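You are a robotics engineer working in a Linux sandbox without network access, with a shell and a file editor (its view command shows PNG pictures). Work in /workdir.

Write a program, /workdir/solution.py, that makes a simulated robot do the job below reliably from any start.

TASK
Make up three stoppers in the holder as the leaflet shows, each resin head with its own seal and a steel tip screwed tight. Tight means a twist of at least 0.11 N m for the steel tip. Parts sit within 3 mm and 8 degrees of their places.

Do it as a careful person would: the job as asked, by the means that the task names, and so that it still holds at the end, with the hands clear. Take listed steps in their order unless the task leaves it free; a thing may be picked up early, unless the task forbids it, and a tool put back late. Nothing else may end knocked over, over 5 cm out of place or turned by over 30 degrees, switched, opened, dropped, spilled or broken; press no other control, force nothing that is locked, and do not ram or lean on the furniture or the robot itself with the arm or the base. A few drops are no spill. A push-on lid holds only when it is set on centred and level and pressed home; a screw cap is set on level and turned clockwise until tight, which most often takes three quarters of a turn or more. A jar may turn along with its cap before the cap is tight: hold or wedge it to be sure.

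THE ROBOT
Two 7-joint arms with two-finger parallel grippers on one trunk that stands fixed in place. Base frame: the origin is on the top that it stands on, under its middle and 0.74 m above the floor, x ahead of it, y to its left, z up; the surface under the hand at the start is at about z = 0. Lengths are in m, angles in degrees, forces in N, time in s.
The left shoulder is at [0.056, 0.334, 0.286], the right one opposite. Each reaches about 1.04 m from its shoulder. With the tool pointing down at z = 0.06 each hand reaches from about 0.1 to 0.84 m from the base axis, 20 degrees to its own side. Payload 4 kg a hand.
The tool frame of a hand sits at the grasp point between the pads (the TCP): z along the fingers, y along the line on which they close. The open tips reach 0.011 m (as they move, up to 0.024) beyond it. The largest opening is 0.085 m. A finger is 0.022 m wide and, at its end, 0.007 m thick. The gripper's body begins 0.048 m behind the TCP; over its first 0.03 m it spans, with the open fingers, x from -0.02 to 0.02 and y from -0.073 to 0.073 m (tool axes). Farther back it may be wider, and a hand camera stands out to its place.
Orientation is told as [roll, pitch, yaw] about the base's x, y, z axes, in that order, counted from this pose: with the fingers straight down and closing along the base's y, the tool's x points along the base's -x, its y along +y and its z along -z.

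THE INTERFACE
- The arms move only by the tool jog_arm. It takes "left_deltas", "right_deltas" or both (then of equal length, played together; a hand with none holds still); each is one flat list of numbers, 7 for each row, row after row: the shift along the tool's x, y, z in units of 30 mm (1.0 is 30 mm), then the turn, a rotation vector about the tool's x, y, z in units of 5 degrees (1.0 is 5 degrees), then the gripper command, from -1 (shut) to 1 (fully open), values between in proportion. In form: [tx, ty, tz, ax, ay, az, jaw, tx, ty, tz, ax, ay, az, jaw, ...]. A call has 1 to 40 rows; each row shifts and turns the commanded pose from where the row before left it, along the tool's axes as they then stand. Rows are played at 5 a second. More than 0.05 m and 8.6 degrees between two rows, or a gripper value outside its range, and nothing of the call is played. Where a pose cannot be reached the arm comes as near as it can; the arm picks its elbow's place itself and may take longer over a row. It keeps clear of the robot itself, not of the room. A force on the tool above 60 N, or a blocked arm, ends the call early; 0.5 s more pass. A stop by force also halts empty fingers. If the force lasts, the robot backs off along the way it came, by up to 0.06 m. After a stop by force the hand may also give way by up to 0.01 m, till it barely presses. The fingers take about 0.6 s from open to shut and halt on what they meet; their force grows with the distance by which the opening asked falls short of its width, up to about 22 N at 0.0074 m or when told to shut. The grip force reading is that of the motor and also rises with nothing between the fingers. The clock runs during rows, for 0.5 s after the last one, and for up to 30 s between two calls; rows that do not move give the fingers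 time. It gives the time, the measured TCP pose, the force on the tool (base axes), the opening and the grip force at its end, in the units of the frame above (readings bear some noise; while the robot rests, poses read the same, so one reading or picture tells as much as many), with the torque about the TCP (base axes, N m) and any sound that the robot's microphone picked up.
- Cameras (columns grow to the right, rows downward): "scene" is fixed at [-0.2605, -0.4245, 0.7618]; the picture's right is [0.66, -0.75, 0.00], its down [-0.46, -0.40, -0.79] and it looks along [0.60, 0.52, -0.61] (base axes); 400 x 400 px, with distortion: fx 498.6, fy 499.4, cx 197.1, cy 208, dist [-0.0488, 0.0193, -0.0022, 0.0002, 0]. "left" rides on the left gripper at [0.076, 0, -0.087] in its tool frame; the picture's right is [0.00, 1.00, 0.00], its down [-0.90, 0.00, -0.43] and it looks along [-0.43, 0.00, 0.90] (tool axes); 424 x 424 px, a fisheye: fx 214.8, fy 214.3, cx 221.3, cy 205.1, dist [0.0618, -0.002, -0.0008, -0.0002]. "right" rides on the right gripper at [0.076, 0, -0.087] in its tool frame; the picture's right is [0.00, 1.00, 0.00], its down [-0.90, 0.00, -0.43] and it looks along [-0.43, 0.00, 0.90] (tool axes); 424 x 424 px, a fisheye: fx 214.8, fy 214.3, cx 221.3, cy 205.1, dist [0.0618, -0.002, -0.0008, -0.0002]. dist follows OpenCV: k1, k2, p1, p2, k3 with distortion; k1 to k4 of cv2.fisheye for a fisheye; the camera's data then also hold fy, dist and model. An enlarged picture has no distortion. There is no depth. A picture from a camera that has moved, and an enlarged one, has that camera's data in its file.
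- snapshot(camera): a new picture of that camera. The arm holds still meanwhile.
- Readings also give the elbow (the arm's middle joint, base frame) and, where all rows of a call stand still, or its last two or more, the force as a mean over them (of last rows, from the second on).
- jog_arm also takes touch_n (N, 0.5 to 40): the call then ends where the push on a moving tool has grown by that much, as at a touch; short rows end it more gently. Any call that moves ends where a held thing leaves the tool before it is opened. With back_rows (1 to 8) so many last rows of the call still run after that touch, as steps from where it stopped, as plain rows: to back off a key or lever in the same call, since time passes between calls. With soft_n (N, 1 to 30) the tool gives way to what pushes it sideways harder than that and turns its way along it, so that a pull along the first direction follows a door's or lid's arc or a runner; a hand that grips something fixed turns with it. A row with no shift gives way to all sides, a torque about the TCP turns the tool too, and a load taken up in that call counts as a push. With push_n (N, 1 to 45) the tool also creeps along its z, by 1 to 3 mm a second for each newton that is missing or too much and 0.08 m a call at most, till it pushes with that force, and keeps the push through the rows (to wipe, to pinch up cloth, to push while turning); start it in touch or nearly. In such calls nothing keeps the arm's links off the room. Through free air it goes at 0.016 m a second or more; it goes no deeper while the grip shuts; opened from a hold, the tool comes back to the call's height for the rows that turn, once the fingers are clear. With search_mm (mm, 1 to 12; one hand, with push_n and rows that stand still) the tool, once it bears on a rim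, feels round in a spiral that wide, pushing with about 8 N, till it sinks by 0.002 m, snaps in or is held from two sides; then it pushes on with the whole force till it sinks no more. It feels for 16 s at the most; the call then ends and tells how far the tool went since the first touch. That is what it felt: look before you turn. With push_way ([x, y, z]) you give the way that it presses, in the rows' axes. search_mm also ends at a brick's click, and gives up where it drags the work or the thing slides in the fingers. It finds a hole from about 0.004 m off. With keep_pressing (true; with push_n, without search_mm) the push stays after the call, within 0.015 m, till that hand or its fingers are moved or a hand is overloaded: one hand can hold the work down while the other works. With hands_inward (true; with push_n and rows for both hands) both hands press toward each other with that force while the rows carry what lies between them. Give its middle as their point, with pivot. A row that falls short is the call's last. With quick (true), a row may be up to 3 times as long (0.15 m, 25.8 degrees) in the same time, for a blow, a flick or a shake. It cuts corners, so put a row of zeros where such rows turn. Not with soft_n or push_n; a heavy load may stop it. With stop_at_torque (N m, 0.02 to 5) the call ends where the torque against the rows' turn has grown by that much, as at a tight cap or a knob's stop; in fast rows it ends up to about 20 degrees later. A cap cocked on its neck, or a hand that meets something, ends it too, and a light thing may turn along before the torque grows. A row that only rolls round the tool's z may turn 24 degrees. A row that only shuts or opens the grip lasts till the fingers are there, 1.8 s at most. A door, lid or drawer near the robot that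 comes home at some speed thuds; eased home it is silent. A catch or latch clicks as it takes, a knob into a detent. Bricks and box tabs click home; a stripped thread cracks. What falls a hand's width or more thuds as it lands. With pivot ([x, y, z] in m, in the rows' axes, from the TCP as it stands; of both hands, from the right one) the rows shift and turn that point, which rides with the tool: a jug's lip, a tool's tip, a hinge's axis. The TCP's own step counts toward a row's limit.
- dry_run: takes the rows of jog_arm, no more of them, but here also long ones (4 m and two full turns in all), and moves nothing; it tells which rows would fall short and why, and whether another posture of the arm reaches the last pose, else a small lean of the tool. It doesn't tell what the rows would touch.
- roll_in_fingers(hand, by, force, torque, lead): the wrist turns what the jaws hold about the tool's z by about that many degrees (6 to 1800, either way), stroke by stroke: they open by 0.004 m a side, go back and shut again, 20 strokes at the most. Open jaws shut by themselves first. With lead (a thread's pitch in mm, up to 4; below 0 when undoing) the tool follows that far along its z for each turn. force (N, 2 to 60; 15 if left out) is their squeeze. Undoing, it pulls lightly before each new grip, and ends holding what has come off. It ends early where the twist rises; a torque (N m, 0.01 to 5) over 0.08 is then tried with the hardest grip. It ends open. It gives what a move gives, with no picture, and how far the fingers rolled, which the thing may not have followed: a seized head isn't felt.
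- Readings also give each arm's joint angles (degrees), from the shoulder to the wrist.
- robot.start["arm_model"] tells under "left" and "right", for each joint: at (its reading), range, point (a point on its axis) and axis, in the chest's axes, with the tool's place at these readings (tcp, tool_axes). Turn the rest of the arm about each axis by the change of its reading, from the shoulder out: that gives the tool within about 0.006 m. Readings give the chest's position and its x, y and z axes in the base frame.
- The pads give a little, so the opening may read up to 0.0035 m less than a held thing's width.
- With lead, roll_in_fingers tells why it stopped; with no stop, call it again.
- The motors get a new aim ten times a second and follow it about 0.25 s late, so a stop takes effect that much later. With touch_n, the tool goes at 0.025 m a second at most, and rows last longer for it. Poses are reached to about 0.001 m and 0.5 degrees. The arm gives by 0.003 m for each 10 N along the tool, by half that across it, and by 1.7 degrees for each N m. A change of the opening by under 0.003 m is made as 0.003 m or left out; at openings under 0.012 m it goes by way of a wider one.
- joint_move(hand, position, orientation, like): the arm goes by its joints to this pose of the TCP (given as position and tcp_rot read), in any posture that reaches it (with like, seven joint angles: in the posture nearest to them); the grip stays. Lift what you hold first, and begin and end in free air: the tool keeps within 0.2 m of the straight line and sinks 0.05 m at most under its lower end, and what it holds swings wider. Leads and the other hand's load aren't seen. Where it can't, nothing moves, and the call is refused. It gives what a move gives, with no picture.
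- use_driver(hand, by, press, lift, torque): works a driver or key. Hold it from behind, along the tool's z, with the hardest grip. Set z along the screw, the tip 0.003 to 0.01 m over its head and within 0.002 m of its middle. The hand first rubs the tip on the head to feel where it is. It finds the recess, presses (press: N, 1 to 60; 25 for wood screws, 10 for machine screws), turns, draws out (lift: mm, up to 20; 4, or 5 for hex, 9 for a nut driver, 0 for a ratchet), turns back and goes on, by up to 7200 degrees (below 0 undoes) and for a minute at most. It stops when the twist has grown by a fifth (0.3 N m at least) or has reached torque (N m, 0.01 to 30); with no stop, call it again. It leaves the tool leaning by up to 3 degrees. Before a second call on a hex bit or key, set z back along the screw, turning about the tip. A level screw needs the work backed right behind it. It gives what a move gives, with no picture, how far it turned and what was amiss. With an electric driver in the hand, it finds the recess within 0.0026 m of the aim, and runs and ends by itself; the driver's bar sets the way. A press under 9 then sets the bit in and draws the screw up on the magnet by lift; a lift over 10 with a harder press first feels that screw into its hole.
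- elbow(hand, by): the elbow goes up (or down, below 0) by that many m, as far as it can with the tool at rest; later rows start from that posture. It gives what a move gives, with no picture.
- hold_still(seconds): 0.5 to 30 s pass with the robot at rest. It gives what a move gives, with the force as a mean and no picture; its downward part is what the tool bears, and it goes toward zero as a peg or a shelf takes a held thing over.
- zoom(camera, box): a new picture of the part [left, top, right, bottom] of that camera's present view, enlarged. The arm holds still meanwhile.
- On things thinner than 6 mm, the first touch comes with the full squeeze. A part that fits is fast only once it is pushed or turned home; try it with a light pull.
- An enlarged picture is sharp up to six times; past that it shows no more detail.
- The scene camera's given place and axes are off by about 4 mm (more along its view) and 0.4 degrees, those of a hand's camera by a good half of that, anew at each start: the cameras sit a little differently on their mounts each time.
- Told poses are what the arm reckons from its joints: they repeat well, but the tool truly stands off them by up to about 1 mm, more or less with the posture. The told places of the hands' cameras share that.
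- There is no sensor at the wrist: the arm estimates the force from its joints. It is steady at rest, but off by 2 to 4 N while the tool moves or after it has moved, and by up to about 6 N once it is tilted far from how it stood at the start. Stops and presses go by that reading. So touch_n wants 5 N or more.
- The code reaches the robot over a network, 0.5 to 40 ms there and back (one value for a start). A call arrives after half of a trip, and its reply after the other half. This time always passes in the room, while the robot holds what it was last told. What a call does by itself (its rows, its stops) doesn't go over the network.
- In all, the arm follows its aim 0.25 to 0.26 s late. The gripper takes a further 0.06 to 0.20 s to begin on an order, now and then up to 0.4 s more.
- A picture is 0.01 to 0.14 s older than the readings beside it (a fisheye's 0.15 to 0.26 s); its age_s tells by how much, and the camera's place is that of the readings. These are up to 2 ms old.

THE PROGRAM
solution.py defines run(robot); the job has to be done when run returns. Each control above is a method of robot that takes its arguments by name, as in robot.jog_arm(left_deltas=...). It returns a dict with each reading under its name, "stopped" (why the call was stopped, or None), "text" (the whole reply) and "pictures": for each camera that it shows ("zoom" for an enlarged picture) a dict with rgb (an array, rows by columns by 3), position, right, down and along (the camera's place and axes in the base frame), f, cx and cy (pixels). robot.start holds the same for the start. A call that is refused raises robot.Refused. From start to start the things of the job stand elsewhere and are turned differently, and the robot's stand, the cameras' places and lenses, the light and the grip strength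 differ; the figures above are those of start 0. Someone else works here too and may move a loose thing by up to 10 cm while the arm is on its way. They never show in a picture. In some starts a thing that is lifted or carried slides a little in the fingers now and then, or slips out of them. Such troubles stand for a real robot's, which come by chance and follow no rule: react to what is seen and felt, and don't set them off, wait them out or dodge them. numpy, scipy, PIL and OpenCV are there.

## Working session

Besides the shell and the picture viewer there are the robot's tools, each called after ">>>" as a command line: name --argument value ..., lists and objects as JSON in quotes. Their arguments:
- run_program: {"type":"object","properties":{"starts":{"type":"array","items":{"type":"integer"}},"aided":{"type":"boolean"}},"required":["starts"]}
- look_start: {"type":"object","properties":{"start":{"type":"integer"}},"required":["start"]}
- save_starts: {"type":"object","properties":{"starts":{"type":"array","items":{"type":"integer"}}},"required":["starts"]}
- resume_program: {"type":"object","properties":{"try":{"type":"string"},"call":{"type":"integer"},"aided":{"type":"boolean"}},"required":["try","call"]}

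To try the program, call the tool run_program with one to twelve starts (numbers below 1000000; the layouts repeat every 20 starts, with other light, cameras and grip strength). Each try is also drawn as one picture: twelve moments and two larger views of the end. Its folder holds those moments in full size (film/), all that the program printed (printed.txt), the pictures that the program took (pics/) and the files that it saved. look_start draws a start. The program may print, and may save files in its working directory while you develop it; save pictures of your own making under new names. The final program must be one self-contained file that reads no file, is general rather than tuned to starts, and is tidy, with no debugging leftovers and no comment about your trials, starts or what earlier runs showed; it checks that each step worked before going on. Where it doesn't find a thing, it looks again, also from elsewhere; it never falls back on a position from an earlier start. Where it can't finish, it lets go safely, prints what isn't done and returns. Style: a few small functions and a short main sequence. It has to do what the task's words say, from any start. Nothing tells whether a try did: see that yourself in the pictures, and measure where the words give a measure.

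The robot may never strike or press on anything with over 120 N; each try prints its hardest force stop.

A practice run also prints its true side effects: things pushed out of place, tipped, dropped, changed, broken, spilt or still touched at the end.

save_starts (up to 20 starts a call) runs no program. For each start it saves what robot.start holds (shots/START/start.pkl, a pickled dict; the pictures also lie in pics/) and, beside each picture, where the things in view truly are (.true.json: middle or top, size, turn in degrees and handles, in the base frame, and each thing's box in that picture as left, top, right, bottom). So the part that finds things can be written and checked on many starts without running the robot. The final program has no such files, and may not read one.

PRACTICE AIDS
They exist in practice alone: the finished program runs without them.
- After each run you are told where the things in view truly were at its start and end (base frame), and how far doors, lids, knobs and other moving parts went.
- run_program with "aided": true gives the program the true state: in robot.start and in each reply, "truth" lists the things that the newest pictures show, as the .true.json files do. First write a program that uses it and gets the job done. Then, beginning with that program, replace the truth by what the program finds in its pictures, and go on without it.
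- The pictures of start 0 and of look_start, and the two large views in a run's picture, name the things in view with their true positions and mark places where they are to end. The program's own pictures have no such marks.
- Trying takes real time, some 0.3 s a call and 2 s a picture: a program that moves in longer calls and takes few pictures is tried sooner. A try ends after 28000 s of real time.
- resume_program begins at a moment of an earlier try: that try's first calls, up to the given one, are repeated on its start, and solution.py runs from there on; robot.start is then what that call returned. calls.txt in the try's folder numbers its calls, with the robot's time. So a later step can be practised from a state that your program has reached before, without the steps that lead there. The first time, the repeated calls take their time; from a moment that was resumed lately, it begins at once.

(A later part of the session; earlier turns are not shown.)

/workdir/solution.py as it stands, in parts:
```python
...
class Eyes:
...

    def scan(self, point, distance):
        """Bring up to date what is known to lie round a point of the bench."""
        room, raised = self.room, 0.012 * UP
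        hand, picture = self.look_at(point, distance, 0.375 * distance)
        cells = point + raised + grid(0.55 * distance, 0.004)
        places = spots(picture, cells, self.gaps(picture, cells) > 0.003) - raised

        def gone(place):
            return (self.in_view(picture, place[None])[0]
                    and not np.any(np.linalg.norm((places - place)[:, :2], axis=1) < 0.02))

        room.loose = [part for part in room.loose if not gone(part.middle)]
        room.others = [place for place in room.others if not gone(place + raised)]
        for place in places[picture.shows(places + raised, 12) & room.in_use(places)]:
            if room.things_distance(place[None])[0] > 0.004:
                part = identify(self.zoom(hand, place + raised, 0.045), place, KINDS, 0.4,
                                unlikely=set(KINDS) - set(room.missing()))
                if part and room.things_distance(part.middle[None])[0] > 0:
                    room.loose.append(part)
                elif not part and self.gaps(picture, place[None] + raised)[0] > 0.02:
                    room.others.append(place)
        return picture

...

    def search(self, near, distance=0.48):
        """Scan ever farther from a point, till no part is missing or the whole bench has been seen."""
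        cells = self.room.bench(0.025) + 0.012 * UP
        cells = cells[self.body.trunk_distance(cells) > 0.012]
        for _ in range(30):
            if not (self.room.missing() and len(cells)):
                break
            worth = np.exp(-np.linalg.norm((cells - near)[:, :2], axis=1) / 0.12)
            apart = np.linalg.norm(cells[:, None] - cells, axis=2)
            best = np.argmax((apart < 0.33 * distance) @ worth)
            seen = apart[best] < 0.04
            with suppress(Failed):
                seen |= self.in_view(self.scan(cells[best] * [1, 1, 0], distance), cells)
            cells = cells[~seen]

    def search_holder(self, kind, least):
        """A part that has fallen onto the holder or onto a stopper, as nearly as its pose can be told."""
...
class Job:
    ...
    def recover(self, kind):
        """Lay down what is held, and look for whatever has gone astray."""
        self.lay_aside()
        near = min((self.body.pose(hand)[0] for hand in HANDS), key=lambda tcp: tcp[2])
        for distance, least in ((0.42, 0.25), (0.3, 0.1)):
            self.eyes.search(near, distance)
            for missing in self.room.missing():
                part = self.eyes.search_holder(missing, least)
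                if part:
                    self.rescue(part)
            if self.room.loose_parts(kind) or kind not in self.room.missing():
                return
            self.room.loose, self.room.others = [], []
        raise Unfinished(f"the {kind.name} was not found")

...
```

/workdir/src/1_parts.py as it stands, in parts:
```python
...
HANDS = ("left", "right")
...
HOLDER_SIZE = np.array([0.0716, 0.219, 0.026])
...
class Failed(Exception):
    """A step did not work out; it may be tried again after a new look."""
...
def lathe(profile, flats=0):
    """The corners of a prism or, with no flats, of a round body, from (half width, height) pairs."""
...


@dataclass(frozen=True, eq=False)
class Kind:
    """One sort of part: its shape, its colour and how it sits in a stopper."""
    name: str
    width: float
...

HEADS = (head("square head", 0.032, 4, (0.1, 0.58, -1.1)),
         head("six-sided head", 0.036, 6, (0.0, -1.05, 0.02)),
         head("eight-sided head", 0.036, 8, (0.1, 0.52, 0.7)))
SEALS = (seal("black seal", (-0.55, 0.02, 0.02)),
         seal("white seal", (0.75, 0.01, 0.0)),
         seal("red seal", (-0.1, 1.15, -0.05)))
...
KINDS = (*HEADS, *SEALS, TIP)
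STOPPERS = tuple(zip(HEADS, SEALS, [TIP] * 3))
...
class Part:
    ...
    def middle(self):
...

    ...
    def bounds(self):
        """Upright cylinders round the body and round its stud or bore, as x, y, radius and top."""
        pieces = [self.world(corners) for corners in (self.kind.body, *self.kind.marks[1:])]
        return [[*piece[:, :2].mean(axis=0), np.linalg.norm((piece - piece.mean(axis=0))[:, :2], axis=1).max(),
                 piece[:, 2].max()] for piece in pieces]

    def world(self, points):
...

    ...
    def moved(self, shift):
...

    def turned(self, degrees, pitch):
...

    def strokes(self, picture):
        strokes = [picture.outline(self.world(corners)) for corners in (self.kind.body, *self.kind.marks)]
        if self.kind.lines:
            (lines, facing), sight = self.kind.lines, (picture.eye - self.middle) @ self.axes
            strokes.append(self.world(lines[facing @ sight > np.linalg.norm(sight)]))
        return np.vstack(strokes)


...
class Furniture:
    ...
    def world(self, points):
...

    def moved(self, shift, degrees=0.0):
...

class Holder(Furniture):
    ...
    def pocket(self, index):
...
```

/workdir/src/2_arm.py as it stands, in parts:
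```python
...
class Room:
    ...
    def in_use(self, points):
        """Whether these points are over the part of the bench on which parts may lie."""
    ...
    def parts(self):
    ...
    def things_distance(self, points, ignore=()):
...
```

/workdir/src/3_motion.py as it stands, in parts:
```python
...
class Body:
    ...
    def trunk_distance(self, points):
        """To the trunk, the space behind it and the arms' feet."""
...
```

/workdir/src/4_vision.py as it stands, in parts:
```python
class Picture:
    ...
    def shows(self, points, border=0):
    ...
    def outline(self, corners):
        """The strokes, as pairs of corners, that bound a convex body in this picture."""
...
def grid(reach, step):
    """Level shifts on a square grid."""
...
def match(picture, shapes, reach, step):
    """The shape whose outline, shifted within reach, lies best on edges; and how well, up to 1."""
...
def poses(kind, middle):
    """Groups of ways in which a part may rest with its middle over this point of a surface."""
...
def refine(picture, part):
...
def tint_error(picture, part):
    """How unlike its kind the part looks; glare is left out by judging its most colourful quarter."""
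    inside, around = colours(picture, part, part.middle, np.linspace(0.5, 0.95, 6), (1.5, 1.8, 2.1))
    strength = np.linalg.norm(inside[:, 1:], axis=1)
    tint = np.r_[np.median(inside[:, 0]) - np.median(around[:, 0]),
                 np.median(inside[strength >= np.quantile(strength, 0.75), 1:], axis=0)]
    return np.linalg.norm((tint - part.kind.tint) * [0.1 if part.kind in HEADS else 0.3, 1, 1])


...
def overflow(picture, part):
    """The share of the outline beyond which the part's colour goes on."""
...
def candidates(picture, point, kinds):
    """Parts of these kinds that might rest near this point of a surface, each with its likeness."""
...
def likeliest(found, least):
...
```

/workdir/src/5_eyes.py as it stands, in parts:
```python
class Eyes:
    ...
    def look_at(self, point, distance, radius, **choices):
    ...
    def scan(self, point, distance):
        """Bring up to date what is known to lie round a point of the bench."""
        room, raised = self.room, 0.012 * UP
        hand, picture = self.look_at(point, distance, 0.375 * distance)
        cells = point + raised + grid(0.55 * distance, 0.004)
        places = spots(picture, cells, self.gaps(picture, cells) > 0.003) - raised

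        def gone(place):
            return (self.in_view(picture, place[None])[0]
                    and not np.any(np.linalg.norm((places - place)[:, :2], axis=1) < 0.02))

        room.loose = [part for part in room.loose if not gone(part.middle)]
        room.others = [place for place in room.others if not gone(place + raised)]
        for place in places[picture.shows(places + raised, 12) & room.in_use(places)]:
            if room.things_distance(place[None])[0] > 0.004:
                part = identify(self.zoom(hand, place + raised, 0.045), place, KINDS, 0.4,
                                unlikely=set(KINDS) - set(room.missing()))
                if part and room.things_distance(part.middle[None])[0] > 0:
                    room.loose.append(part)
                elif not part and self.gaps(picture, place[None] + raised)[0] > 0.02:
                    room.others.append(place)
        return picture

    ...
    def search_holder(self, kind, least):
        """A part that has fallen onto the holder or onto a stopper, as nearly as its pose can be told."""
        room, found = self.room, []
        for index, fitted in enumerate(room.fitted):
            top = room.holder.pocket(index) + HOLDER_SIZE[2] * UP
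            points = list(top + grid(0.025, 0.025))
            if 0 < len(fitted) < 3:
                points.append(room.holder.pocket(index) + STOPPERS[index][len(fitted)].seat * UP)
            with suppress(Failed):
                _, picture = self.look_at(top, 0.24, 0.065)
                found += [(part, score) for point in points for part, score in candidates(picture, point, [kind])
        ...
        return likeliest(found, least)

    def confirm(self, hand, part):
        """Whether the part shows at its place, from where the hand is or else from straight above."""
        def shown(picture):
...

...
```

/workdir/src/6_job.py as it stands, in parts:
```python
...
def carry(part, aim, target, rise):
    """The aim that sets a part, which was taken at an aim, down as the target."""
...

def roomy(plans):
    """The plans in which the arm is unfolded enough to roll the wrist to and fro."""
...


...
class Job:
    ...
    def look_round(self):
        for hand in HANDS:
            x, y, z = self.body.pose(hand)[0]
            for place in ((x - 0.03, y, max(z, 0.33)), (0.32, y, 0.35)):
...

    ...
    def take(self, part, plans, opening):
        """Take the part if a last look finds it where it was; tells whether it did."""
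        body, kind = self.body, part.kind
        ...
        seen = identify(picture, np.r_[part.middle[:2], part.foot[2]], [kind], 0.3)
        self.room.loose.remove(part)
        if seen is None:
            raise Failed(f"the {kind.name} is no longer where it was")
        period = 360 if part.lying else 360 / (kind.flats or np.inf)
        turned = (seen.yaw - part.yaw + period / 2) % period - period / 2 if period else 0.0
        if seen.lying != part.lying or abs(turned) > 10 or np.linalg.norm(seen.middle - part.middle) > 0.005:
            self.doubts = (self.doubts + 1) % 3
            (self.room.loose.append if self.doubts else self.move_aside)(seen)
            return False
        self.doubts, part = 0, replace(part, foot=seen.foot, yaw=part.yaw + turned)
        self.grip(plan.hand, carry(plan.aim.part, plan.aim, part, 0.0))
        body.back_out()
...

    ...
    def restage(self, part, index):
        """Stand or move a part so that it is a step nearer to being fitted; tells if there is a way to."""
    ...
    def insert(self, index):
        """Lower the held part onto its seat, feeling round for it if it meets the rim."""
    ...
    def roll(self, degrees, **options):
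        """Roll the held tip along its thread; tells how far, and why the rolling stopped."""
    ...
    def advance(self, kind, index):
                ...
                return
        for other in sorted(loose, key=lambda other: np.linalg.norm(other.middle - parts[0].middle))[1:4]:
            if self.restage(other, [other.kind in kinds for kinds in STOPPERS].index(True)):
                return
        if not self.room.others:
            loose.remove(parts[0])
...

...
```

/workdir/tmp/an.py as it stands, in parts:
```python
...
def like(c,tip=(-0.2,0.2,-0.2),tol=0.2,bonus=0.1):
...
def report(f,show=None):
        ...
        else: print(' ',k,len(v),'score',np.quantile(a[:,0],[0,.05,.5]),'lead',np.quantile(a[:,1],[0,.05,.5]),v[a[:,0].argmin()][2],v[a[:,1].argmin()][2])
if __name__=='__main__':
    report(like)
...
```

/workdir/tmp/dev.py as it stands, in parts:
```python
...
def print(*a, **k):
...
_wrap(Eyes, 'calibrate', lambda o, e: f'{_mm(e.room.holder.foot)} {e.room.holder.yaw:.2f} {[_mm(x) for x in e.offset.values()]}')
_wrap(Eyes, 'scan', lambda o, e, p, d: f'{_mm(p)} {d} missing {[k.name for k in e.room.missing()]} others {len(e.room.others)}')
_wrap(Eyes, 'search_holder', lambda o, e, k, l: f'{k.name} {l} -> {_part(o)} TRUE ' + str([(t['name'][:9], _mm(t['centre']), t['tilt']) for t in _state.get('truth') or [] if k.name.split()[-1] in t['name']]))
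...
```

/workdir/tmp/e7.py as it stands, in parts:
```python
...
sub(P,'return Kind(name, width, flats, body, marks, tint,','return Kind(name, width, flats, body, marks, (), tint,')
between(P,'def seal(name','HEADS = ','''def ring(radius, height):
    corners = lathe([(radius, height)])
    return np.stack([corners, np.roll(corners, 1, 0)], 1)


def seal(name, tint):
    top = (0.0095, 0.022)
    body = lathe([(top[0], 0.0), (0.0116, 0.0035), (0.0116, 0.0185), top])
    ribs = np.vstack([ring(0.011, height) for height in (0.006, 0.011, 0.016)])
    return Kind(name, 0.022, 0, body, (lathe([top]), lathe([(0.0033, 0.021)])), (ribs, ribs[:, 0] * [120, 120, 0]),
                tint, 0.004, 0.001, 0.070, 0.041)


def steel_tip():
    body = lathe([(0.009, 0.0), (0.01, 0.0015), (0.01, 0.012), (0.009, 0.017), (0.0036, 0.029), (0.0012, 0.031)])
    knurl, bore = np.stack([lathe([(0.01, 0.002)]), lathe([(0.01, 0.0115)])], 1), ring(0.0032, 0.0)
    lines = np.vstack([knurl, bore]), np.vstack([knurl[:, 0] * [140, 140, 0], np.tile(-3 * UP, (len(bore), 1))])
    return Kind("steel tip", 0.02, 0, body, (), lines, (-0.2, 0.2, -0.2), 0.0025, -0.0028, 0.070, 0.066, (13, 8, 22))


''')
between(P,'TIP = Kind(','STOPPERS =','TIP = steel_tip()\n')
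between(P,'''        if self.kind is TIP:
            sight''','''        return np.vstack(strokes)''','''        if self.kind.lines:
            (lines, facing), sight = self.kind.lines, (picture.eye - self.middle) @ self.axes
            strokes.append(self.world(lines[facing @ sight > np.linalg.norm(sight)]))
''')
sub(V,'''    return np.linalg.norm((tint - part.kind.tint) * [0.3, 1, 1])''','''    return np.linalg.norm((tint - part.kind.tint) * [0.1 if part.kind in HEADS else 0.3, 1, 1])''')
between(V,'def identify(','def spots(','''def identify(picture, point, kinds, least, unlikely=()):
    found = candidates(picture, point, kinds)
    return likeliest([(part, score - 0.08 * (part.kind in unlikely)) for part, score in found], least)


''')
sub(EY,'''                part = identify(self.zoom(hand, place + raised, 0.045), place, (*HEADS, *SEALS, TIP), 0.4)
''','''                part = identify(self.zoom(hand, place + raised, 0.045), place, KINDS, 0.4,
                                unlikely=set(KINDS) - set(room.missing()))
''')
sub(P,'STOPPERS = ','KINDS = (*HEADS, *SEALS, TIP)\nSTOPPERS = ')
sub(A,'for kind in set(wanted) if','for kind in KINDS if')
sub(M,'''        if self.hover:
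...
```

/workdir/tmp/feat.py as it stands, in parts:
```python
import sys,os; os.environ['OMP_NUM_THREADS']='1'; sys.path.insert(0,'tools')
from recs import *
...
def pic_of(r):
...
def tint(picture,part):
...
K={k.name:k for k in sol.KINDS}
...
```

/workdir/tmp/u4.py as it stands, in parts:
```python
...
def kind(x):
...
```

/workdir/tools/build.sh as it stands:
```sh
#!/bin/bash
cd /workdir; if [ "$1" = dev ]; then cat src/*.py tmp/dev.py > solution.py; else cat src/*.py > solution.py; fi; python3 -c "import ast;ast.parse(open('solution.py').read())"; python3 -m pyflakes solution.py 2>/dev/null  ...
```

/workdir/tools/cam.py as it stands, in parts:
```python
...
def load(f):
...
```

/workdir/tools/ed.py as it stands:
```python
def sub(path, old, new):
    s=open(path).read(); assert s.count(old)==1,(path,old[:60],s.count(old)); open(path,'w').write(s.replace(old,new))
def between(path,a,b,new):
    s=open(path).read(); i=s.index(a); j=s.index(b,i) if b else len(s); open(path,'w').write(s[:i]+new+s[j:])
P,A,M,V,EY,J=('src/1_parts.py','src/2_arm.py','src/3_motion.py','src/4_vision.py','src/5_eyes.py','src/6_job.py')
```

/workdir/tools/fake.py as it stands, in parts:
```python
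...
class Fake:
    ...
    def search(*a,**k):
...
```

View /workdir/tmp/m.png

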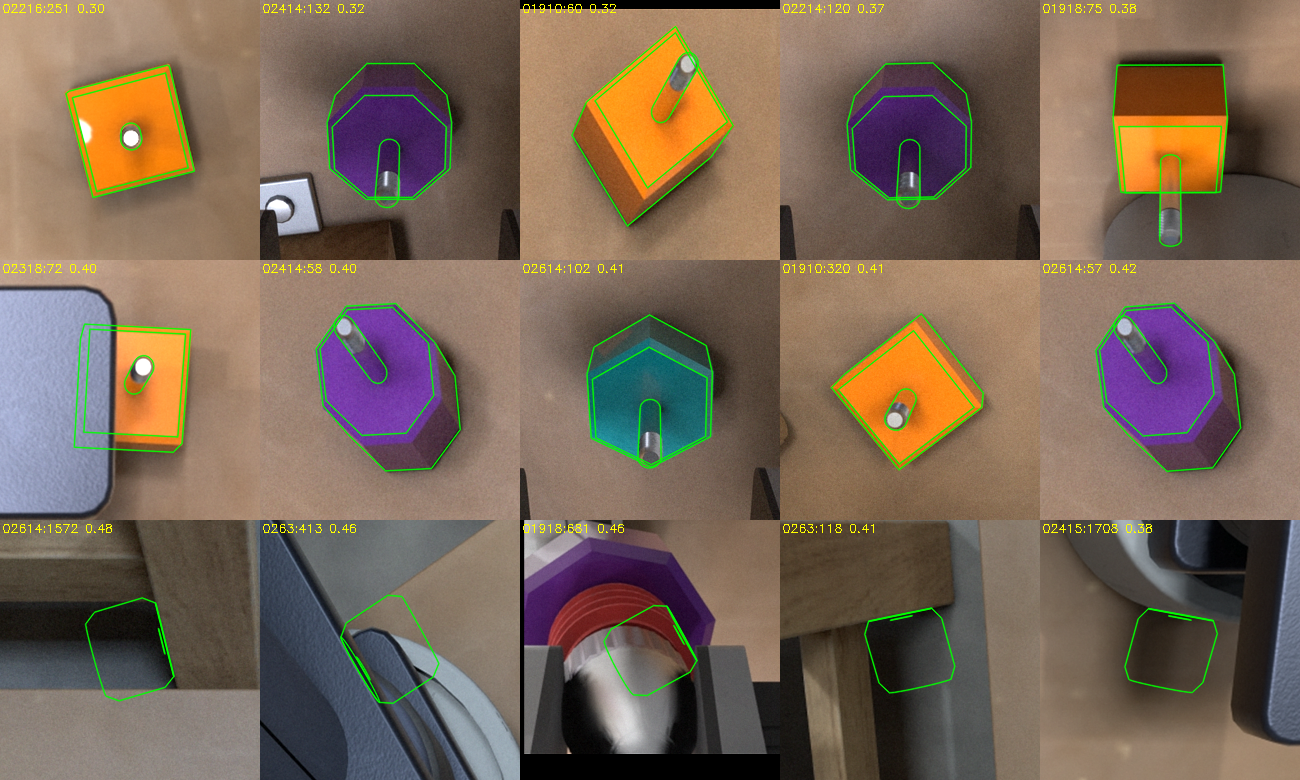

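```bash
cd /workdir && cat > tmp/feat2.py <<'EOF'
import sys,os; os.environ['OMP_NUM_THREADS']='1'; sys.path.insert(0,'tmp')
from feat import *
from dataclasses import replace
UP=sol.UP; lathe=sol.lathe
def ring(r,h):
    c=lathe([(r,h)]); return np.stack([c,np.roll(c,1,0)],1)
def variant(rib,heights=(0.0035,0.0085,0.0135,0.0185),rad=0.0116):
    L=[ring(r,h) for h in (0,0.022) for r in (0.0095,0.0033)]; N=[np.tile(UP*s,(24,1)) for s in (-3,-3,3,3)]
    if rib:
        for h in heights: L.append(ring(0.011,h)); N.append(L[-1].mean(1)*[1,1,0]/0.011*rib)
    body = lathe([(0.0095, 0.0), (rad, 0.0035), (rad, 0.0185), (0.0095,0.022)])
    return replace(sol.SEALS[0],marks=(),body=body,lines=(np.vstack(L),np.vstack(N)))
V={'ends':variant(0),'rib1.3':variant(1.3),'rib2':variant(2),'rib1.3r11':variant(1.3,rad=0.011)}
def work2(r):
    if not any('seal' in k for k in r['kinds']): return None
    p=pic_of(r); o={}
    for n,k in V.items():
        o[n]=[]
        for g in sol.poses(k,r['point']):
            part,s=sol.refine(p,sol.match(p,g,0.014,0.001)[0])
            o[n]+=[dict(kind=kk,lying=part.lying,foot=part.foot,yaw=part.yaw,pitch=part.pitch,mid=part.middle,outline=s,tint=tint(p,part),sheen=0,over=sol.overflow(p,part)) for kk in r['kinds'] if 'seal' in kk]
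    return o
if __name__=='__main__':
    with Pool(2) as P: F=P.map(work2,R,8)
    pickle.dump(F,open('tmp/feat2.pkl','wb'))
EOF
time python3 tmp/feat2.py; cat > tmp/an2.py <<'EOF'
import sys; sys.path.insert(0,'tmp')
import an; from an import *
F2=pickle.load(open('tmp/feat2.pkl','rb')); F0=an.F
for n in ('ends','rib1.3','rib2','rib1.3r11'):
    an.F=[[c for c in f if 'seal' not in c['kind']]+g[n] if g else f for f,g in zip(F0,F2)]
    print(n); report(lambda c:like(c,(-0.1,0.12,-0.12),0.35,0.1),('tipL','none','seal'))
    e=[np.linalg.norm((max([c for c in g[n] if c['lying']==(r['cat'][-1]=='L')],key=lambda c:c['outline'])['mid']-r['T']['centre'])[:2])*1000 for r,g in zip(R,F2) if r['cat'][:4]=='seal' and g]; print('  err',np.quantile(e,[.5,.9,.99]))
for k in sol.KINDS[:6]:
    v=[c['tint'][:3] for r,cs in zip(R,F0) if r['cat'][:4] in('head','seal') for c in [max(cs,key=like)] if c['kind']==k.name]; print(k.name,k.tint,*np.quantile(v,[0,.05,.5,.95,1],axis=0).T)
EOF
python3 tmp/an2.py | grep -v "'none', 1\|tipL', 1" | cut -c1-210
```

```text
ends
  (' tipL', 7) 128 score [0.42 0.49 0.64] lead [0.12 0.17 0.26] 0197:59 02614:759
  ('none', 7) 792 [(0.51, '02219:652whiL'), (0.47, '01917:76whiL'), (0.45, '02219:957whiL'), (0.45, '02419:109whiL'), (0.44, '02317:75whiL'), (0.39, '02419:240whiL')]
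  ('sealL', 1) 30 score [0.26 0.34 0.64] lead [0.1  0.13 0.31] 02419:843 02215:682
  ('sealL', 7) 17 score [0.36 0.4  0.57] lead [-0.09 -0.04  0.23] 0266:2357 0266:2357
  ('sealU', 1) 105 score [0.52 0.61 0.68] lead [0.06 0.14 0.21] 02414:177 02317:180
  ('sealU', 7) 103 score [0.63 0.65 0.76] lead [0.02 0.1  0.2 ] 0263:60 02317:54
  err [1.27 1.94 3.23]
rib1.3
  (' tipL', 7) 128 score [0.42 0.49 0.64] lead [0.12 0.17 0.26] 0197:59 02614:759
  ('none', 7) 792 [(0.37, '02215:160steL'), (0.37, '02415:154steL'), (0.36, '02219:652whiL'), (0.36, '02419:115steL'), (0.35, '02615:156steL'), (0.35, '02419:298steL')]
  ('sealL', 1) 29 score [0.26 0.35 0.64] lead [0.1  0.12 0.3 ] 02419:843 02215:682
  ('sealL', 7) 18 score [0.34 0.43 0.58] lead [-0.02  0.01  0.17] 02419:830 02419:830
  ('sealU', 1) 105 score [0.52 0.61 0.68] lead [0.11 0.17 0.28] 02414:177 02317:180
  ('sealU', 7) 103 score [0.63 0.65 0.76] lead [0.15 0.26 0.34] 0263:60 01917:54
  err [1.27 2.01 3.34]
rib2
  (' tipL', 7) 128 score [0.42 0.49 0.64] lead [0.12 0.17 0.25] 0197:59 02614:759
  ('none', 7) 792 [(0.37, '02215:160steL'), (0.37, '02415:154steL'), (0.36, '02419:115steL'), (0.35, '02615:156steL'), (0.35, '02419:298steL'), (0.35, '02216:165steL')]
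  ('sealL', 1) 29 score [0.3  0.34 0.6 ] lead [0.13 0.16 0.35] 02414:237 02414:237
  ('sealL', 7) 18 score [0.36 0.45 0.61] lead [0.02 0.1  0.2 ] 02414:204 02216:639
  ('sealU', 1) 105 score [0.52 0.58 0.68] lead [0.17 0.19 0.32] 02318:232 02318:232
  ('sealU', 7) 103 score [0.63 0.65 0.76] lead [0.2  0.28 0.37] 0263:60 01917:54
  err [1.28 2.02 3.21]
rib1.3r11
  (' tipL', 7) 128 score [0.42 0.49 0.64] lead [0.12 0.17 0.26] 0197:59 02614:759
  ('none', 7) 792 [(0.37, '02215:160steL'), (0.37, '02415:154steL'), (0.36, '02419:115steL'), (0.35, '02615:156steL'), (0.35, '02419:298steL'), (0.35, '02216:165steL')]
  ('sealL', 1) 29 score [0.27 0.31 0.58] lead [0.1  0.11 0.25] 02419:843 02414:237
  ('sealL', 7) 17 score [0.32 0.4  0.55] lead [-0.02  0.04  0.18] 02414:204 02216:639
  ('sealU', 1) 105 score [0.29 0.38 0.46] lead [-0.04 -0.    0.07] 01918:185 0266:2344
  ('sealU', 7) 103 score [0.35 0.39 0.5 ] lead [-0.04  0.01  0.1 ] 01910:74 02317:54
  err [1.36 2.25 3.75]
square head (0.1, 0.58, -1.1) [-0.43 -0.37 -0.17  0.37  0.77] [0.49 0.53 0.59 0.64 0.69] [-1.69 -1.49 -1.19 -0.89 -0.61]
six-sided head (0.0, -1.05, 0.02) [-0.45 -0.4  -0.13  0.54  1.1 ] [-1.36 -1.32 -1.12 -0.72 -0.65] [-0.08 -0.03  0.03  0.08  0.09]
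eight-sided head (0.1, 0.52, 0.7) [-0.4  -0.37 -0.24  0.46  1.03] [0.33 0.42 0.58 0.68 0.72] [0.43 0.58 0.8  0.96 0.97]
black seal (-0.55, 0.02, 0.02) [-1.67 -1.2  -0.59 -0.37 -0.33] [-0.12 -0.08  0.02  0.15  0.22] [-0.16 -0.12  0.08  0.15  0.16]
white seal (0.75, 0.01, 0.0) [-0.05  0.25  0.68  0.82  0.97] [-0.09 -0.07 -0.    0.08  0.19] [-0.15 -0.11 -0.01  0.05  0.06]
red seal (-0.1, 1.15, -0.05) [-1.14 -0.82 -0.24 -0.03  0.02] [1.08 1.1  1.17 1.31 1.35] [-0.18 -0.13 -0.05  0.07  0.08]
real	3m9.417s
user	6m4.024s
sys	0m9.721s
```

```bash
cd /workdir && cat > tmp/e11.py <<'EOF'
import sys; sys.path.insert(0,'tools')
from ed import *
between(P,'@dataclass(frozen=True, eq=False)\nclass Kind','HEADS = (','''def ring(radius, height):
    corners = lathe([(radius, height)])
    return np.stack([corners, np.roll(corners, 1, 0)], 1)


def on_face(way, *strokes):
    """Strokes on an end face, each with a third row: it shows where that times the line of sight is over 1."""
    strokes = np.vstack(strokes)
    return np.concatenate([strokes, np.tile(3 * way * UP, (len(strokes), 1, 1))], 1)


def on_side(gain, *strokes):
    """Likewise for strokes on a round side; the more gain, the farther round they show."""
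    strokes = np.vstack(strokes)
    outward = strokes.mean(axis=1, keepdims=True) * [1, 1, 0]
    return np.concatenate([strokes, gain * outward / np.linalg.norm(outward, axis=2, keepdims=True)], 1)


@dataclass(frozen=True, eq=False)
class Kind:
    """One sort of part: its shape, its colour and how it sits in a stopper."""
    name: str
    width: float
    flats: int          # 0 for a round part
    body: np.ndarray    # corners round the z axis, with the base at 0
    marks: tuple        # likewise for a head's top face and its stud
    lines: np.ndarray   # strokes on the surface: bore, ribs and knurl
    tint: tuple         # log of its brightness over the bench's, of red / green and of blue / green
    weights: tuple      # how much each of these three tells
    grip: float         # finger tips over the base, when it is held upright
    margin: float       # likewise when it is taken lying, to be stood up
    entry: float        # height of the base where it meets its pocket or stud
    seat: float         # height of the base where it comes to rest there
    pitches: tuple      # how far its axis may dip when it lies on its side

    @property
    def opening(self):
        return self.width + 0.012


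def head(name, width, flats, tint):
    half = width / 2 - 0.0002
    top = (half - 0.0016, 0.026)
    body = lathe([(top[0], 0.0), (half, 0.0016), (half, 0.0244), top], flats)
    marks = lathe([top], flats), lathe([(0.0029, 0.026), (0.0029, 0.0545)])
    return Kind(name, width, flats, body, marks, np.zeros((0, 3, 3)), tint, weights=(0.1, 1, 1),
                grip=0.015, margin=0.003, entry=0.027, seat=0.015, pitches=(0,))


def seal(name, tint):
    body = lathe([(0.0095, 0.0), (0.0116, 0.0035), (0.0116, 0.0185), (0.0095, 0.022)])
    ends = [on_face(way, ring(0.0095, height), ring(0.0033, height)) for way, height in ((-1, 0.0), (1, 0.022))]
    ribs = on_side(2, *(ring(0.011, height) for height in np.linspace(0.0035, 0.0185, 4)))
    return Kind(name, 0.022, 0, body, (), np.vstack([*ends, ribs]), tint, weights=(0.3, 1, 1),
                grip=0.004, margin=0.001, entry=0.070, seat=0.041, pitches=(0,))


def steel_tip():
    body = lathe([(0.009, 0.0), (0.01, 0.0015), (0.01, 0.012), (0.009, 0.017), (0.0036, 0.029), (0.0012, 0.031)])
    knurl = on_side(1.4, np.stack([lathe([(0.01, 0.002)]), lathe([(0.01, 0.0115)])], 1))
    lines = np.vstack([knurl, on_face(-1, ring(0.0032, 0.0))])
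    return Kind("steel tip", 0.02, 0, body, (), lines, (-0.1, 0.12, -0.12), weights=(0.15, 0.55, 0.55),
                grip=0.0025, margin=-0.0028, entry=0.070, seat=0.066, pitches=(13, 8, 22))


''')
sub(P,'round its stud or bore,','round its stud,')
between(P,'''        strokes = [picture.outline(self.world(corners))''','''

@dataclass(frozen=True, eq=False)
class Furniture''','''        lines, sight = self.kind.lines, (picture.eye - self.middle) @ self.axes
        outlines = [picture.outline(self.world(corners)) for corners in (self.kind.body, *self.kind.marks)]
        return np.vstack([*outlines, self.world(lines[lines[:, 2] @ sight > np.linalg.norm(sight), :2])])
''')
sub(V,'''    return np.linalg.norm((tint - part.kind.tint) * [0.1 if part.kind in HEADS else 0.3, 1, 1])
''','''    return min(np.linalg.norm((tint - np.multiply(part.kind.tint, [1, vivid, vivid])) * part.kind.weights)
               for vivid in (1.0, 1.2, 1.4))
''')
sub(EY,'''                if part and room.things_distance(part.middle[None])[0] > 0:
''','''                if part and min(room.things_distance(part.middle[None]), self.body.trunk_distance(part.middle) - 0.015) > 0:
''') if 0 else None
sub(EY,'''        for place in places[picture.shows(places + raised, 12) & room.in_use(places)]:
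''','''        for place in places[picture.shows(places + raised, 12) & room.in_use(places)]:
''')
between(EY,'''            top = room.holder.pocket(index)''','    def confirm(','''            pocket = room.holder.pocket(index)
            top = pocket + HOLDER_SIZE[2] * UP
            on_stud = [pocket + later.seat * UP for later in STOPPERS[index][len(fitted):] if fitted]
            with suppress(Failed):
                _, picture = self.look_at(top, 0.24, 0.065)
                found += [(part, score - 0.1 * sum(np.linalg.norm(part.middle - tried) < 0.006 for tried in self.tried))
                          for point in (*top + grid(0.025, 0.025), *on_stud)
                          for part, score in candidates(picture, point, [kind])
                          if point[2] > top[2] or room.things_distance(part.middle[None])[0] > 0.002]
        part = likeliest(found, least)
        self.tried += [part.middle] if part else []
        return part

''')
sub(EY,'''        for hand in HANDS:
            lens, (tcp, tool)''','''        self.tried = []     # where on the holder a fallen part has been thought to be
        for hand in HANDS:
            lens, (tcp, tool)''')
between(J,'''        self.room.loose.remove(part)
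        if seen is None''','''        self.grip(plan.hand, carry(plan.aim.part''','''        self.room.loose.remove(part)
        if seen and agrees(seen, part):
            part = replace(part, foot=seen.foot, yaw=part.yaw + turn_between(part, seen))
        elif self.doubts < 2:
            self.doubts += 1
            if seen is None:
                raise Failed(f"the {kind.name} is no longer where it was")
            self.room.loose.append(seen)
            return False
        self.doubts = 0
''')
sub(J,'''        """Take the part if a last look finds it where it was; tells whether it did."""''','''        """Take the part if a last look finds it where it was, or at the third try by feel; tells whether it did."""''')
sub(J,'''def roomy(plans):''','''def turn_between(part, other):
    """The least turn about the vertical that makes the one part look like the other."""
    if not (part.lying or part.kind.flats):
        return 0.0
    period = (180 if part.kind in SEALS else 360) if part.lying else 360 / part.kind.flats
    return (other.yaw - part.yaw + period / 2) % period - period / 2


def agrees(seen, part):
    return (seen.lying == part.lying and abs(turn_between(part, seen)) < 10
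            and np.linalg.norm(seen.middle - part.middle) < 0.005)


def roomy(plans):''')
sub(J,'''        for other in sorted(loose, key=lambda other: np.linalg.norm(other.middle - parts[0].middle))[1:4]:
            if self.restage(other, [other.kind in kinds for kinds in STOPPERS].index(True)):
                return
''','''        for other in [other for other in loose if 0 < np.linalg.norm(other.middle - parts[0].middle) < 0.07]:
            if self.restage(other, [other.kind in kinds for kinds in STOPPERS].index(True)):
                return
''')
EOF
python3 tmp/e11.py; tools/build.sh dev; sed -n '/    def advance/,/    def add/p' src/6_job.py; sed -n '/    def take/,/    def grip(/p' src/6_job.py
```

```text
    def advance(self, kind, index):
        """Fit a part of this kind or else make that easier, if need be by moving a neighbour away."""
        loose, pocket = self.room.loose, self.room.holder.pocket(index)
        parts = sorted(self.room.loose_parts(kind), key=lambda part: part.lying + np.linalg.norm(part.foot - pocket))
        for part in parts:
            plans = [] if part.lying else self.fitting_plans(part, index)
            if plans and self.take(part, plans, kind.opening):
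                self.turned = 0.0
                self.finish(self.insert(index), index)
            if plans or self.restage(part, index):
                return
        for other in [other for other in loose if 0 < np.linalg.norm(other.middle - parts[0].middle) < 0.07]:
            if self.restage(other, [other.kind in kinds for kinds in STOPPERS].index(True)):
                return
        if not self.room.others:
            loose.remove(parts[0])
        self.room.others = []
        raise Failed(f"the {kind.name} can't be taken where it lies")

    def add(self, step, index):
    def take(self, part, plans, opening):
        """Take the part if a last look finds it where it was, or at the third try by feel; tells whether it did."""
        body, kind = self.body, part.kind
        plan = body.go_to(plans)
        body.set_jaws(plan.hand, opening)
        picture = self.eyes.zoom(plan.hand, part.middle, 0.045)
        seen = identify(picture, np.r_[part.middle[:2], part.foot[2]], [kind], 0.3)
        self.room.loose.remove(part)
        if seen and agrees(seen, part):
            part = replace(part, foot=seen.foot, yaw=part.yaw + turn_between(part, seen))
        elif self.doubts < 2:
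            self.doubts += 1
            if seen is None:
                raise Failed(f"the {kind.name} is no longer where it was")
            self.room.loose.append(seen)
            return False
        self.doubts = 0
        self.grip(plan.hand, carry(plan.aim.part, plan.aim, part, 0.0))
        body.back_out()
        return True

    def grip(self, hand, aim, allowed=0.003):
```

```bash
cd /workdir && cat > tmp/e12.py <<'EOF'
import sys; sys.path.insert(0,'tools')
from ed import *
sub(J,'''            part = replace(part, foot=seen.foot, yaw=part.yaw + turn_between(part, seen))
''','''            part = part.moved((seen.middle - part.middle) * [1, 1, 0]).turned(turn_between(part, seen), part.pitch)
''')
sub(J,'''        if not self.room.others:
            loose.remove(parts[0])
        self.room.others = []
''','''        if self.room.others:
            self.room.others = []
        else:
            loose.remove(parts[0])
            self.room.others = [parts[0].middle * [1, 1, 0]]
''')
EOF
python3 tmp/e12.py; tools/build.sh dev
cat > tmp/feat3.py <<'EOF'
import sys,os; os.environ['OMP_NUM_THREADS']='1'; sys.path.insert(0,'tmp')
from feat import *
def work3(r):
    if r['cat']=='none' and (r['call']%3 or len(r['kinds'])==1): return None
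    p=pic_of(r)
    return [dict(kind=part.kind.name,lying=part.lying,mid=part.middle,like=s) for part,s in sol.candidates(p,r['point'],[K[k] for k in r['kinds']])]
if __name__=='__main__':
    with Pool(2) as P: F=P.map(work3,R,8)
    import an; an.R=[r for r,f in zip(R,F) if f]; an.F=[f for f in F if f]; an.report(lambda c:c['like'])
EOF
time python3 tmp/feat3.py | cut -c1-200
```

```text
  (' tipL', 1) 171 score [0.29 0.45 0.59] lead [-0.28  0.04  0.23] 01917:462 01917:462
  (' tipL', 7) 128 score [0.42 0.49 0.64] lead [0.12 0.17 0.26] 0197:59 02614:759
  (' tipU', 1) 82 score [0.31 0.37 0.52] lead [-0.01  0.05  0.2 ] 02614:274 0194:275
  (' tipU', 7) 5 score [0.55 0.56 0.61] lead [0.25 0.25 0.28] 02419:1136 0197:397
  ('headU', 1) 116 score [0.42 0.5  0.62] lead [0.16 0.21 0.4 ] 02414:132 02414:132
  ('headU', 7) 106 score [0.4  0.51 0.66] lead [0.02 0.27 0.44] 02318:72 02318:72
  ('none', 7) 267 [(0.35, '02615:156steL'), (0.35, '02216:165steL'), (0.35, '02415:2733steL'), (0.34, '02219:783steL'), (0.34, '02116:126steL'), (0.33, '02415:2319steL')]
  ('sealL', 1) 29 score [0.28 0.34 0.6 ] lead [0.1  0.15 0.35] 02414:237 02414:237
  ('sealL', 7) 18 score [0.36 0.45 0.61] lead [0.02 0.1  0.2 ] 02414:204 02216:639
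  ('sealU', 1) 105 score [0.52 0.58 0.68] lead [0.17 0.19 0.32] 02318:232 02318:232
  ('sealU', 7) 103 score [0.63 0.65 0.76] lead [0.2  0.29 0.38] 0263:60 01917:54
real	3m44.947s
user	7m14.839s
sys	0m9.480s
```

```bash
cd /workdir && cat > tmp/e13.py <<'EOF'
import sys; sys.path.insert(0,'tools')
from ed import *
sub(EY,'def scan(self, point, distance):','def scan(self, point, distance, least):')
sub(EY,'place, KINDS, 0.4,','place, KINDS, least,')
sub(EY,'def search(self, near, distance=0.48):','def search(self, near, distance=0.48, least=0.4):')
sub(EY,'self.scan(cells[best] * [1, 1, 0], distance)','self.scan(cells[best] * [1, 1, 0], distance, least)')
sub(J,'''        for distance, least in ((0.42, 0.25), (0.3, 0.1)):
            self.eyes.search(near, distance)
            for missing in self.room.missing():
                part = self.eyes.search_holder(missing, least)
''','''        for distance, least_on_bench, least_on_holder in ((0.42, 0.4, 0.3), (0.3, 0.4, 0.2), (0.36, 0.3, 0.05)):
            self.eyes.search(near, distance, least_on_bench)
            for missing in self.room.missing():
                part = self.eyes.search_holder(missing, least_on_holder)
''')
sub('tmp/dev.py',"lambda o, e, p, d:","lambda o, e, p, d, l:")
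EOF
python3 tmp/e13.py; grep -n "scan\|search" tools/fake.py | head; grep -h SEARCH_HOLDER runs/02[1-6]*/log.txt | grep -v None | cut -c1-200 | awk '{print}' | head -0; tools/build.sh dev && cat tmp/drop.py >> solution.py
```

```text
61:    def search(*a,**k):
64:    taken=[]; parts=list(parts); job.eyes.search=search
```

>>> run_program --starts '[14,3,6,11]' --aided true

```text
start 14: the program ran to its end; ended at 1908 s after 967 calls; force stops 0; side effects: none; picture: runs/027_start14/film.png
truly, at the start (base frame, m): square resin head middle [0.408, -0.066, 0.028], turned -96.0 degrees; ribbed seal middle [0.313, -0.144, 0.011], turned 12.0 degrees; six-sided resin head middle [0.423, 0.04, 0.028], turned -49.0 degrees; ribbed seal middle [0.198, -0.044, 0.011], turned -9.0 degrees; eight-sided resin head middle [0.355, 0.219, 0.028], turned 78.0 degrees; ribbed seal middle [0.292, -0.256, 0.011], turned 125.0 degrees; steel tip middle [0.238, 0.309, 0.009], turned 14.0 degrees; steel tip middle [0.293, 0.326, 0.009], turned -61.0 degrees; steel tip middle [0.131, -0.237, 0.009], turned -92.0 degrees; leaflet middle [0.599, -0.024, 0.133], turned -96.0 degrees; pouring funnel middle [0.44, 0.46, 0.027], turned 90.0 degrees; funnel block middle [0.44, 0.46, 0.01], turned -90.0 degrees; thumb nut middle [0.335, 0.42, 0.008], turned 90.0 degrees; ball stopper pattern middle [0.345, 0.495, 0.022], turned -90.0 degrees; thumb nut middle [0.265, 0.42, 0.008], turned 90.0 degrees; locating dome middle [0.475, 0.54, 0.009], turned 90.0 degrees
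truly, at the end (base frame, m): square resin head middle [0.32, 0.097, 0.043], turned -88.0 degrees; ribbed seal middle [0.32, 0.097, 0.052], turned -3.0 degrees; six-sided resin head middle [0.32, 0.025, 0.043], turned -31.0 degrees; ribbed seal middle [0.32, 0.025, 0.052], turned -37.0 degrees; eight-sided resin head middle [0.32, -0.047, 0.043], turned 135.0 degrees; ribbed seal middle [0.32, -0.047, 0.052], turned -157.0 degrees; steel tip middle [0.32, 0.097, 0.078], turned 146.0 degrees; steel tip middle [0.32, 0.025, 0.078], turned -133.0 degrees; steel tip middle [0.32, -0.047, 0.078], turned 79.0 degrees; faceted stopper pattern middle [0.265, 0.575, 0.023], turned -90.0 degrees; pointed stopper pattern middle [0.265, 0.495, 0.025], turned -90.0 degrees
Trying again: TEST DROP eight-sided head 0.01.
Trying again: TEST DROP black seal 0.025.
Trying again: TEST DROP white seal 0.01.
Trying again: TEST DROP steel tip 0.005.
Trying again: TEST DROP steel tip 0.005.
All three stoppers are made up.

start 3: the program ran to its end; ended at 2203 s after 1127 calls; force stops 0; side effects: none; picture: runs/027_start3/film.png
truly, at the start (base frame, m): square resin head middle [0.233, 0.134, 0.028], turned 2.0 degrees; ribbed seal middle [0.394, 0.114, 0.011], turned 6.0 degrees; six-sided resin head middle [0.209, 0.023, 0.028], turned -8.0 degrees; ribbed seal middle [0.452, -0.039, 0.011], turned -92.0 degrees; eight-sided resin head middle [0.428, 0.182, 0.028], turned -9.0 degrees; ribbed seal middle [0.357, -0.142, 0.011], turned -167.0 degrees; steel tip middle [0.462, 0.037, 0.009], turned 21.0 degrees; steel tip middle [0.277, 0.283, 0.009], turned -179.0 degrees; steel tip middle [0.247, -0.09, 0.009], turned 16.0 degrees; leaflet middle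 [0.618, -0.003, 0.133], turned -91.0 degrees; thumb nut middle [0.335, 0.42, 0.008], turned 90.0 degrees; pouring funnel middle [0.44, 0.46, 0.027], turned 90.0 degrees; thumb nut middle [0.265, 0.42, 0.008], turned 90.0 degrees; funnel block middle [0.44, 0.46, 0.01], turned -90.0 degrees; ball stopper pattern middle [0.345, 0.495, 0.022], turned -90.0 degrees; pointed stopper pattern middle [0.265, 0.495, 0.025], turned -90.0 degrees
truly, at the end (base frame, m): square resin head middle [0.32, 0.097, 0.043], turned 2.0 degrees; ribbed seal middle [0.32, 0.097, 0.052], turned -18.0 degrees; six-sided resin head middle [0.32, 0.025, 0.043], turned -30.0 degrees; ribbed seal middle [0.32, 0.025, 0.052], turned 104.0 degrees; eight-sided resin head middle [0.32, -0.047, 0.043], turned -46.0 degrees; ribbed seal middle [0.32, -0.047, 0.052], turned -153.0 degrees; steel tip middle [0.32, 0.097, 0.078], turned -64.0 degrees; steel tip middle [0.32, -0.047, 0.078], turned 176.0 degrees; steel tip middle [0.32, 0.025, 0.078], turned -117.0 degrees; faceted stopper pattern middle [0.265, 0.575, 0.023], turned -90.0 degrees; pointed stopper pattern middle [0.265, 0.495, 0.025], turned -90.0 degrees
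Trying again: TEST DROP six-sided head 0.015.
Trying again: TEST DROP eight-sided head 0.005.
Trying again: TEST DROP black seal 0.0.
Trying again: TEST DROP white seal 0.01.
Trying again: TEST DROP steel tip 0.025.
Trying again: TEST DROP steel tip 0.0.
Trying again: TEST DROP steel tip 0.015.
All three stoppers are made up.

start 6: the program ran to its end; ended at 4266 s after 2357 calls; force stops 0; side effects: none; picture: runs/027_start6/film.png
truly, at the start (base frame, m): square resin head middle [0.316, 0.119, 0.028], turned -97.0 degrees; ribbed seal middle [0.217, -0.345, 0.011], turned 51.0 degrees; six-sided resin head middle [0.169, -0.174, 0.028], turned -178.0 degrees; ribbed seal middle [0.113, -0.169, 0.011], turned -34.0 degrees; eight-sided resin head middle [0.197, 0.029, 0.028], turned 6.0 degrees; ribbed seal middle [0.414, -0.091, 0.011], turned 46.0 degrees; steel tip middle [0.38, 0.09, 0.009], turned 150.0 degrees; steel tip middle [0.188, 0.14, 0.009], turned 172.0 degrees; steel tip middle [0.3, -0.281, 0.009], turned -142.0 degrees; leaflet middle [0.562, -0.098, 0.133], turned -92.0 degrees; lid middle [0.615, -0.605, 0.173], turned -115.0 degrees; pouring funnel middle [0.39, 0.31, 0.027], turned 90.0 degrees; funnel block middle [0.39, 0.31, 0.01], turned -90.0 degrees; spray can middle [0.615, -0.605, 0.089], turned -115.0 degrees; thumb nut middle [0.285, 0.27, 0.008], turned 90.0 degrees; ball stopper pattern middle [0.295, 0.345, 0.022], turned -90.0 degrees
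truly, at the end (base frame, m): square resin head middle [0.27, -0.053, 0.043], turned 2.0 degrees; ribbed seal middle [0.27, -0.053, 0.052], turned 8.0 degrees; six-sided resin head middle [0.27, -0.125, 0.043], turned -30.0 degrees; ribbed seal middle [0.27, -0.124, 0.052], turned 135.0 degrees; eight-sided resin head middle [0.27, -0.197, 0.043], turned -2.0 degrees; ribbed seal middle [0.27, -0.197, 0.052], turned 60.0 degrees; steel tip middle [0.27, -0.053, 0.078], turned -96.0 degrees; steel tip middle [0.27, -0.197, 0.078], turned 164.0 degrees; steel tip middle [0.27, -0.125, 0.078], turned 39.0 degrees; faceted stopper pattern middle [0.215, 0.425, 0.023], turned -90.0 degrees; mould box base middle [0.27, 0.645, 0.049], turned -90.0 degrees; pointed stopper pattern middle [0.215, 0.345, 0.025], turned -90.0 degrees
Trying again: TEST DROP square head 0.005.
Trying again: the fingers met something beside the square head.
Trying again: the fingers did not close on the square head.
Trying again: the fingers did not close on the square head.
Trying again: TEST DROP six-sided head 0.01.
Trying again: TEST DROP eight-sided head 0.01.
Trying again: TEST DROP black seal 0.0.
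Trying again: TEST DROP white seal 0.01.
Trying again: TEST DROP red seal 0.015.
Trying again: TEST DROP steel tip 0.0.
Trying again: TEST DROP steel tip 0.0.
Trying again: TEST DROP steel tip 0.01.
All three stoppers are made up.

start 11: the program ran to its end; ended at 1722 s after 856 calls; force stops 0; side effects: none; picture: runs/027_start11/film.png
truly, at the start (base frame, m): square resin head middle [0.408, -0.125, 0.028], turned -163.0 degrees; ribbed seal middle [0.472, -0.209, 0.011], turned 89.0 degrees; six-sided resin head middle [0.431, 0.13, 0.028], turned -36.0 degrees; ribbed seal middle [0.361, -0.238, 0.011], turned -109.0 degrees; eight-sided resin head middle [0.471, 0.207, 0.028], turned 40.0 degrees; ribbed seal middle [0.198, -0.371, 0.011], turned 118.0 degrees; steel tip middle [0.157, -0.133, 0.009], turned -97.0 degrees; steel tip middle [0.271, 0.081, 0.009], turned -140.0 degrees; steel tip middle [0.194, -0.299, 0.009], turned 114.0 degrees; leaflet middle [0.61, -0.072, 0.133], turned -89.0 degrees; pouring funnel middle [0.44, 0.36, 0.027], turned 90.0 degrees; thumb nut middle [0.335, 0.32, 0.008], turned 90.0 degrees; lid middle [0.665, -0.555, 0.173], turned -115.0 degrees; funnel block middle [0.44, 0.36, 0.01], turned -90.0 degrees; thumb nut middle [0.265, 0.32, 0.008], turned 90.0 degrees; ball stopper pattern middle [0.345, 0.395, 0.022], turned -90.0 degrees
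truly, at the end (base frame, m): square resin head middle [0.32, -0.003, 0.043], turned -179.0 degrees; ribbed seal middle [0.32, -0.003, 0.052], turned 148.0 degrees; six-sided resin head middle [0.32, -0.075, 0.043], turned -90.0 degrees; ribbed seal middle [0.32, -0.075, 0.052], turned -80.0 degrees; eight-sided resin head middle [0.32, -0.147, 0.043], turned -1.0 degrees; ribbed seal middle [0.32, -0.147, 0.052], turned -62.0 degrees; steel tip middle [0.32, -0.147, 0.078], turned -108.0 degrees; steel tip middle [0.32, -0.003, 0.078], turned -2.0 degrees; steel tip middle [0.32, -0.075, 0.078], turned -47.0 degrees; faceted stopper pattern middle [0.265, 0.475, 0.023], turned -90.0 degrees
Trying again: TEST DROP square head 0.025.
Trying again: TEST DROP six-sided head 0.015.
Trying again: TEST DROP red seal 0.005.
Trying again: TEST DROP steel tip 0.01.
Trying again: the fingers did not close on the steel tip.
Trying again: TEST DROP steel tip 0.01.
All three stoppers are made up.
```

```bash
cd /workdir; cp -r src src_027; tools/build.sh dev
```

```text
(no output)
```

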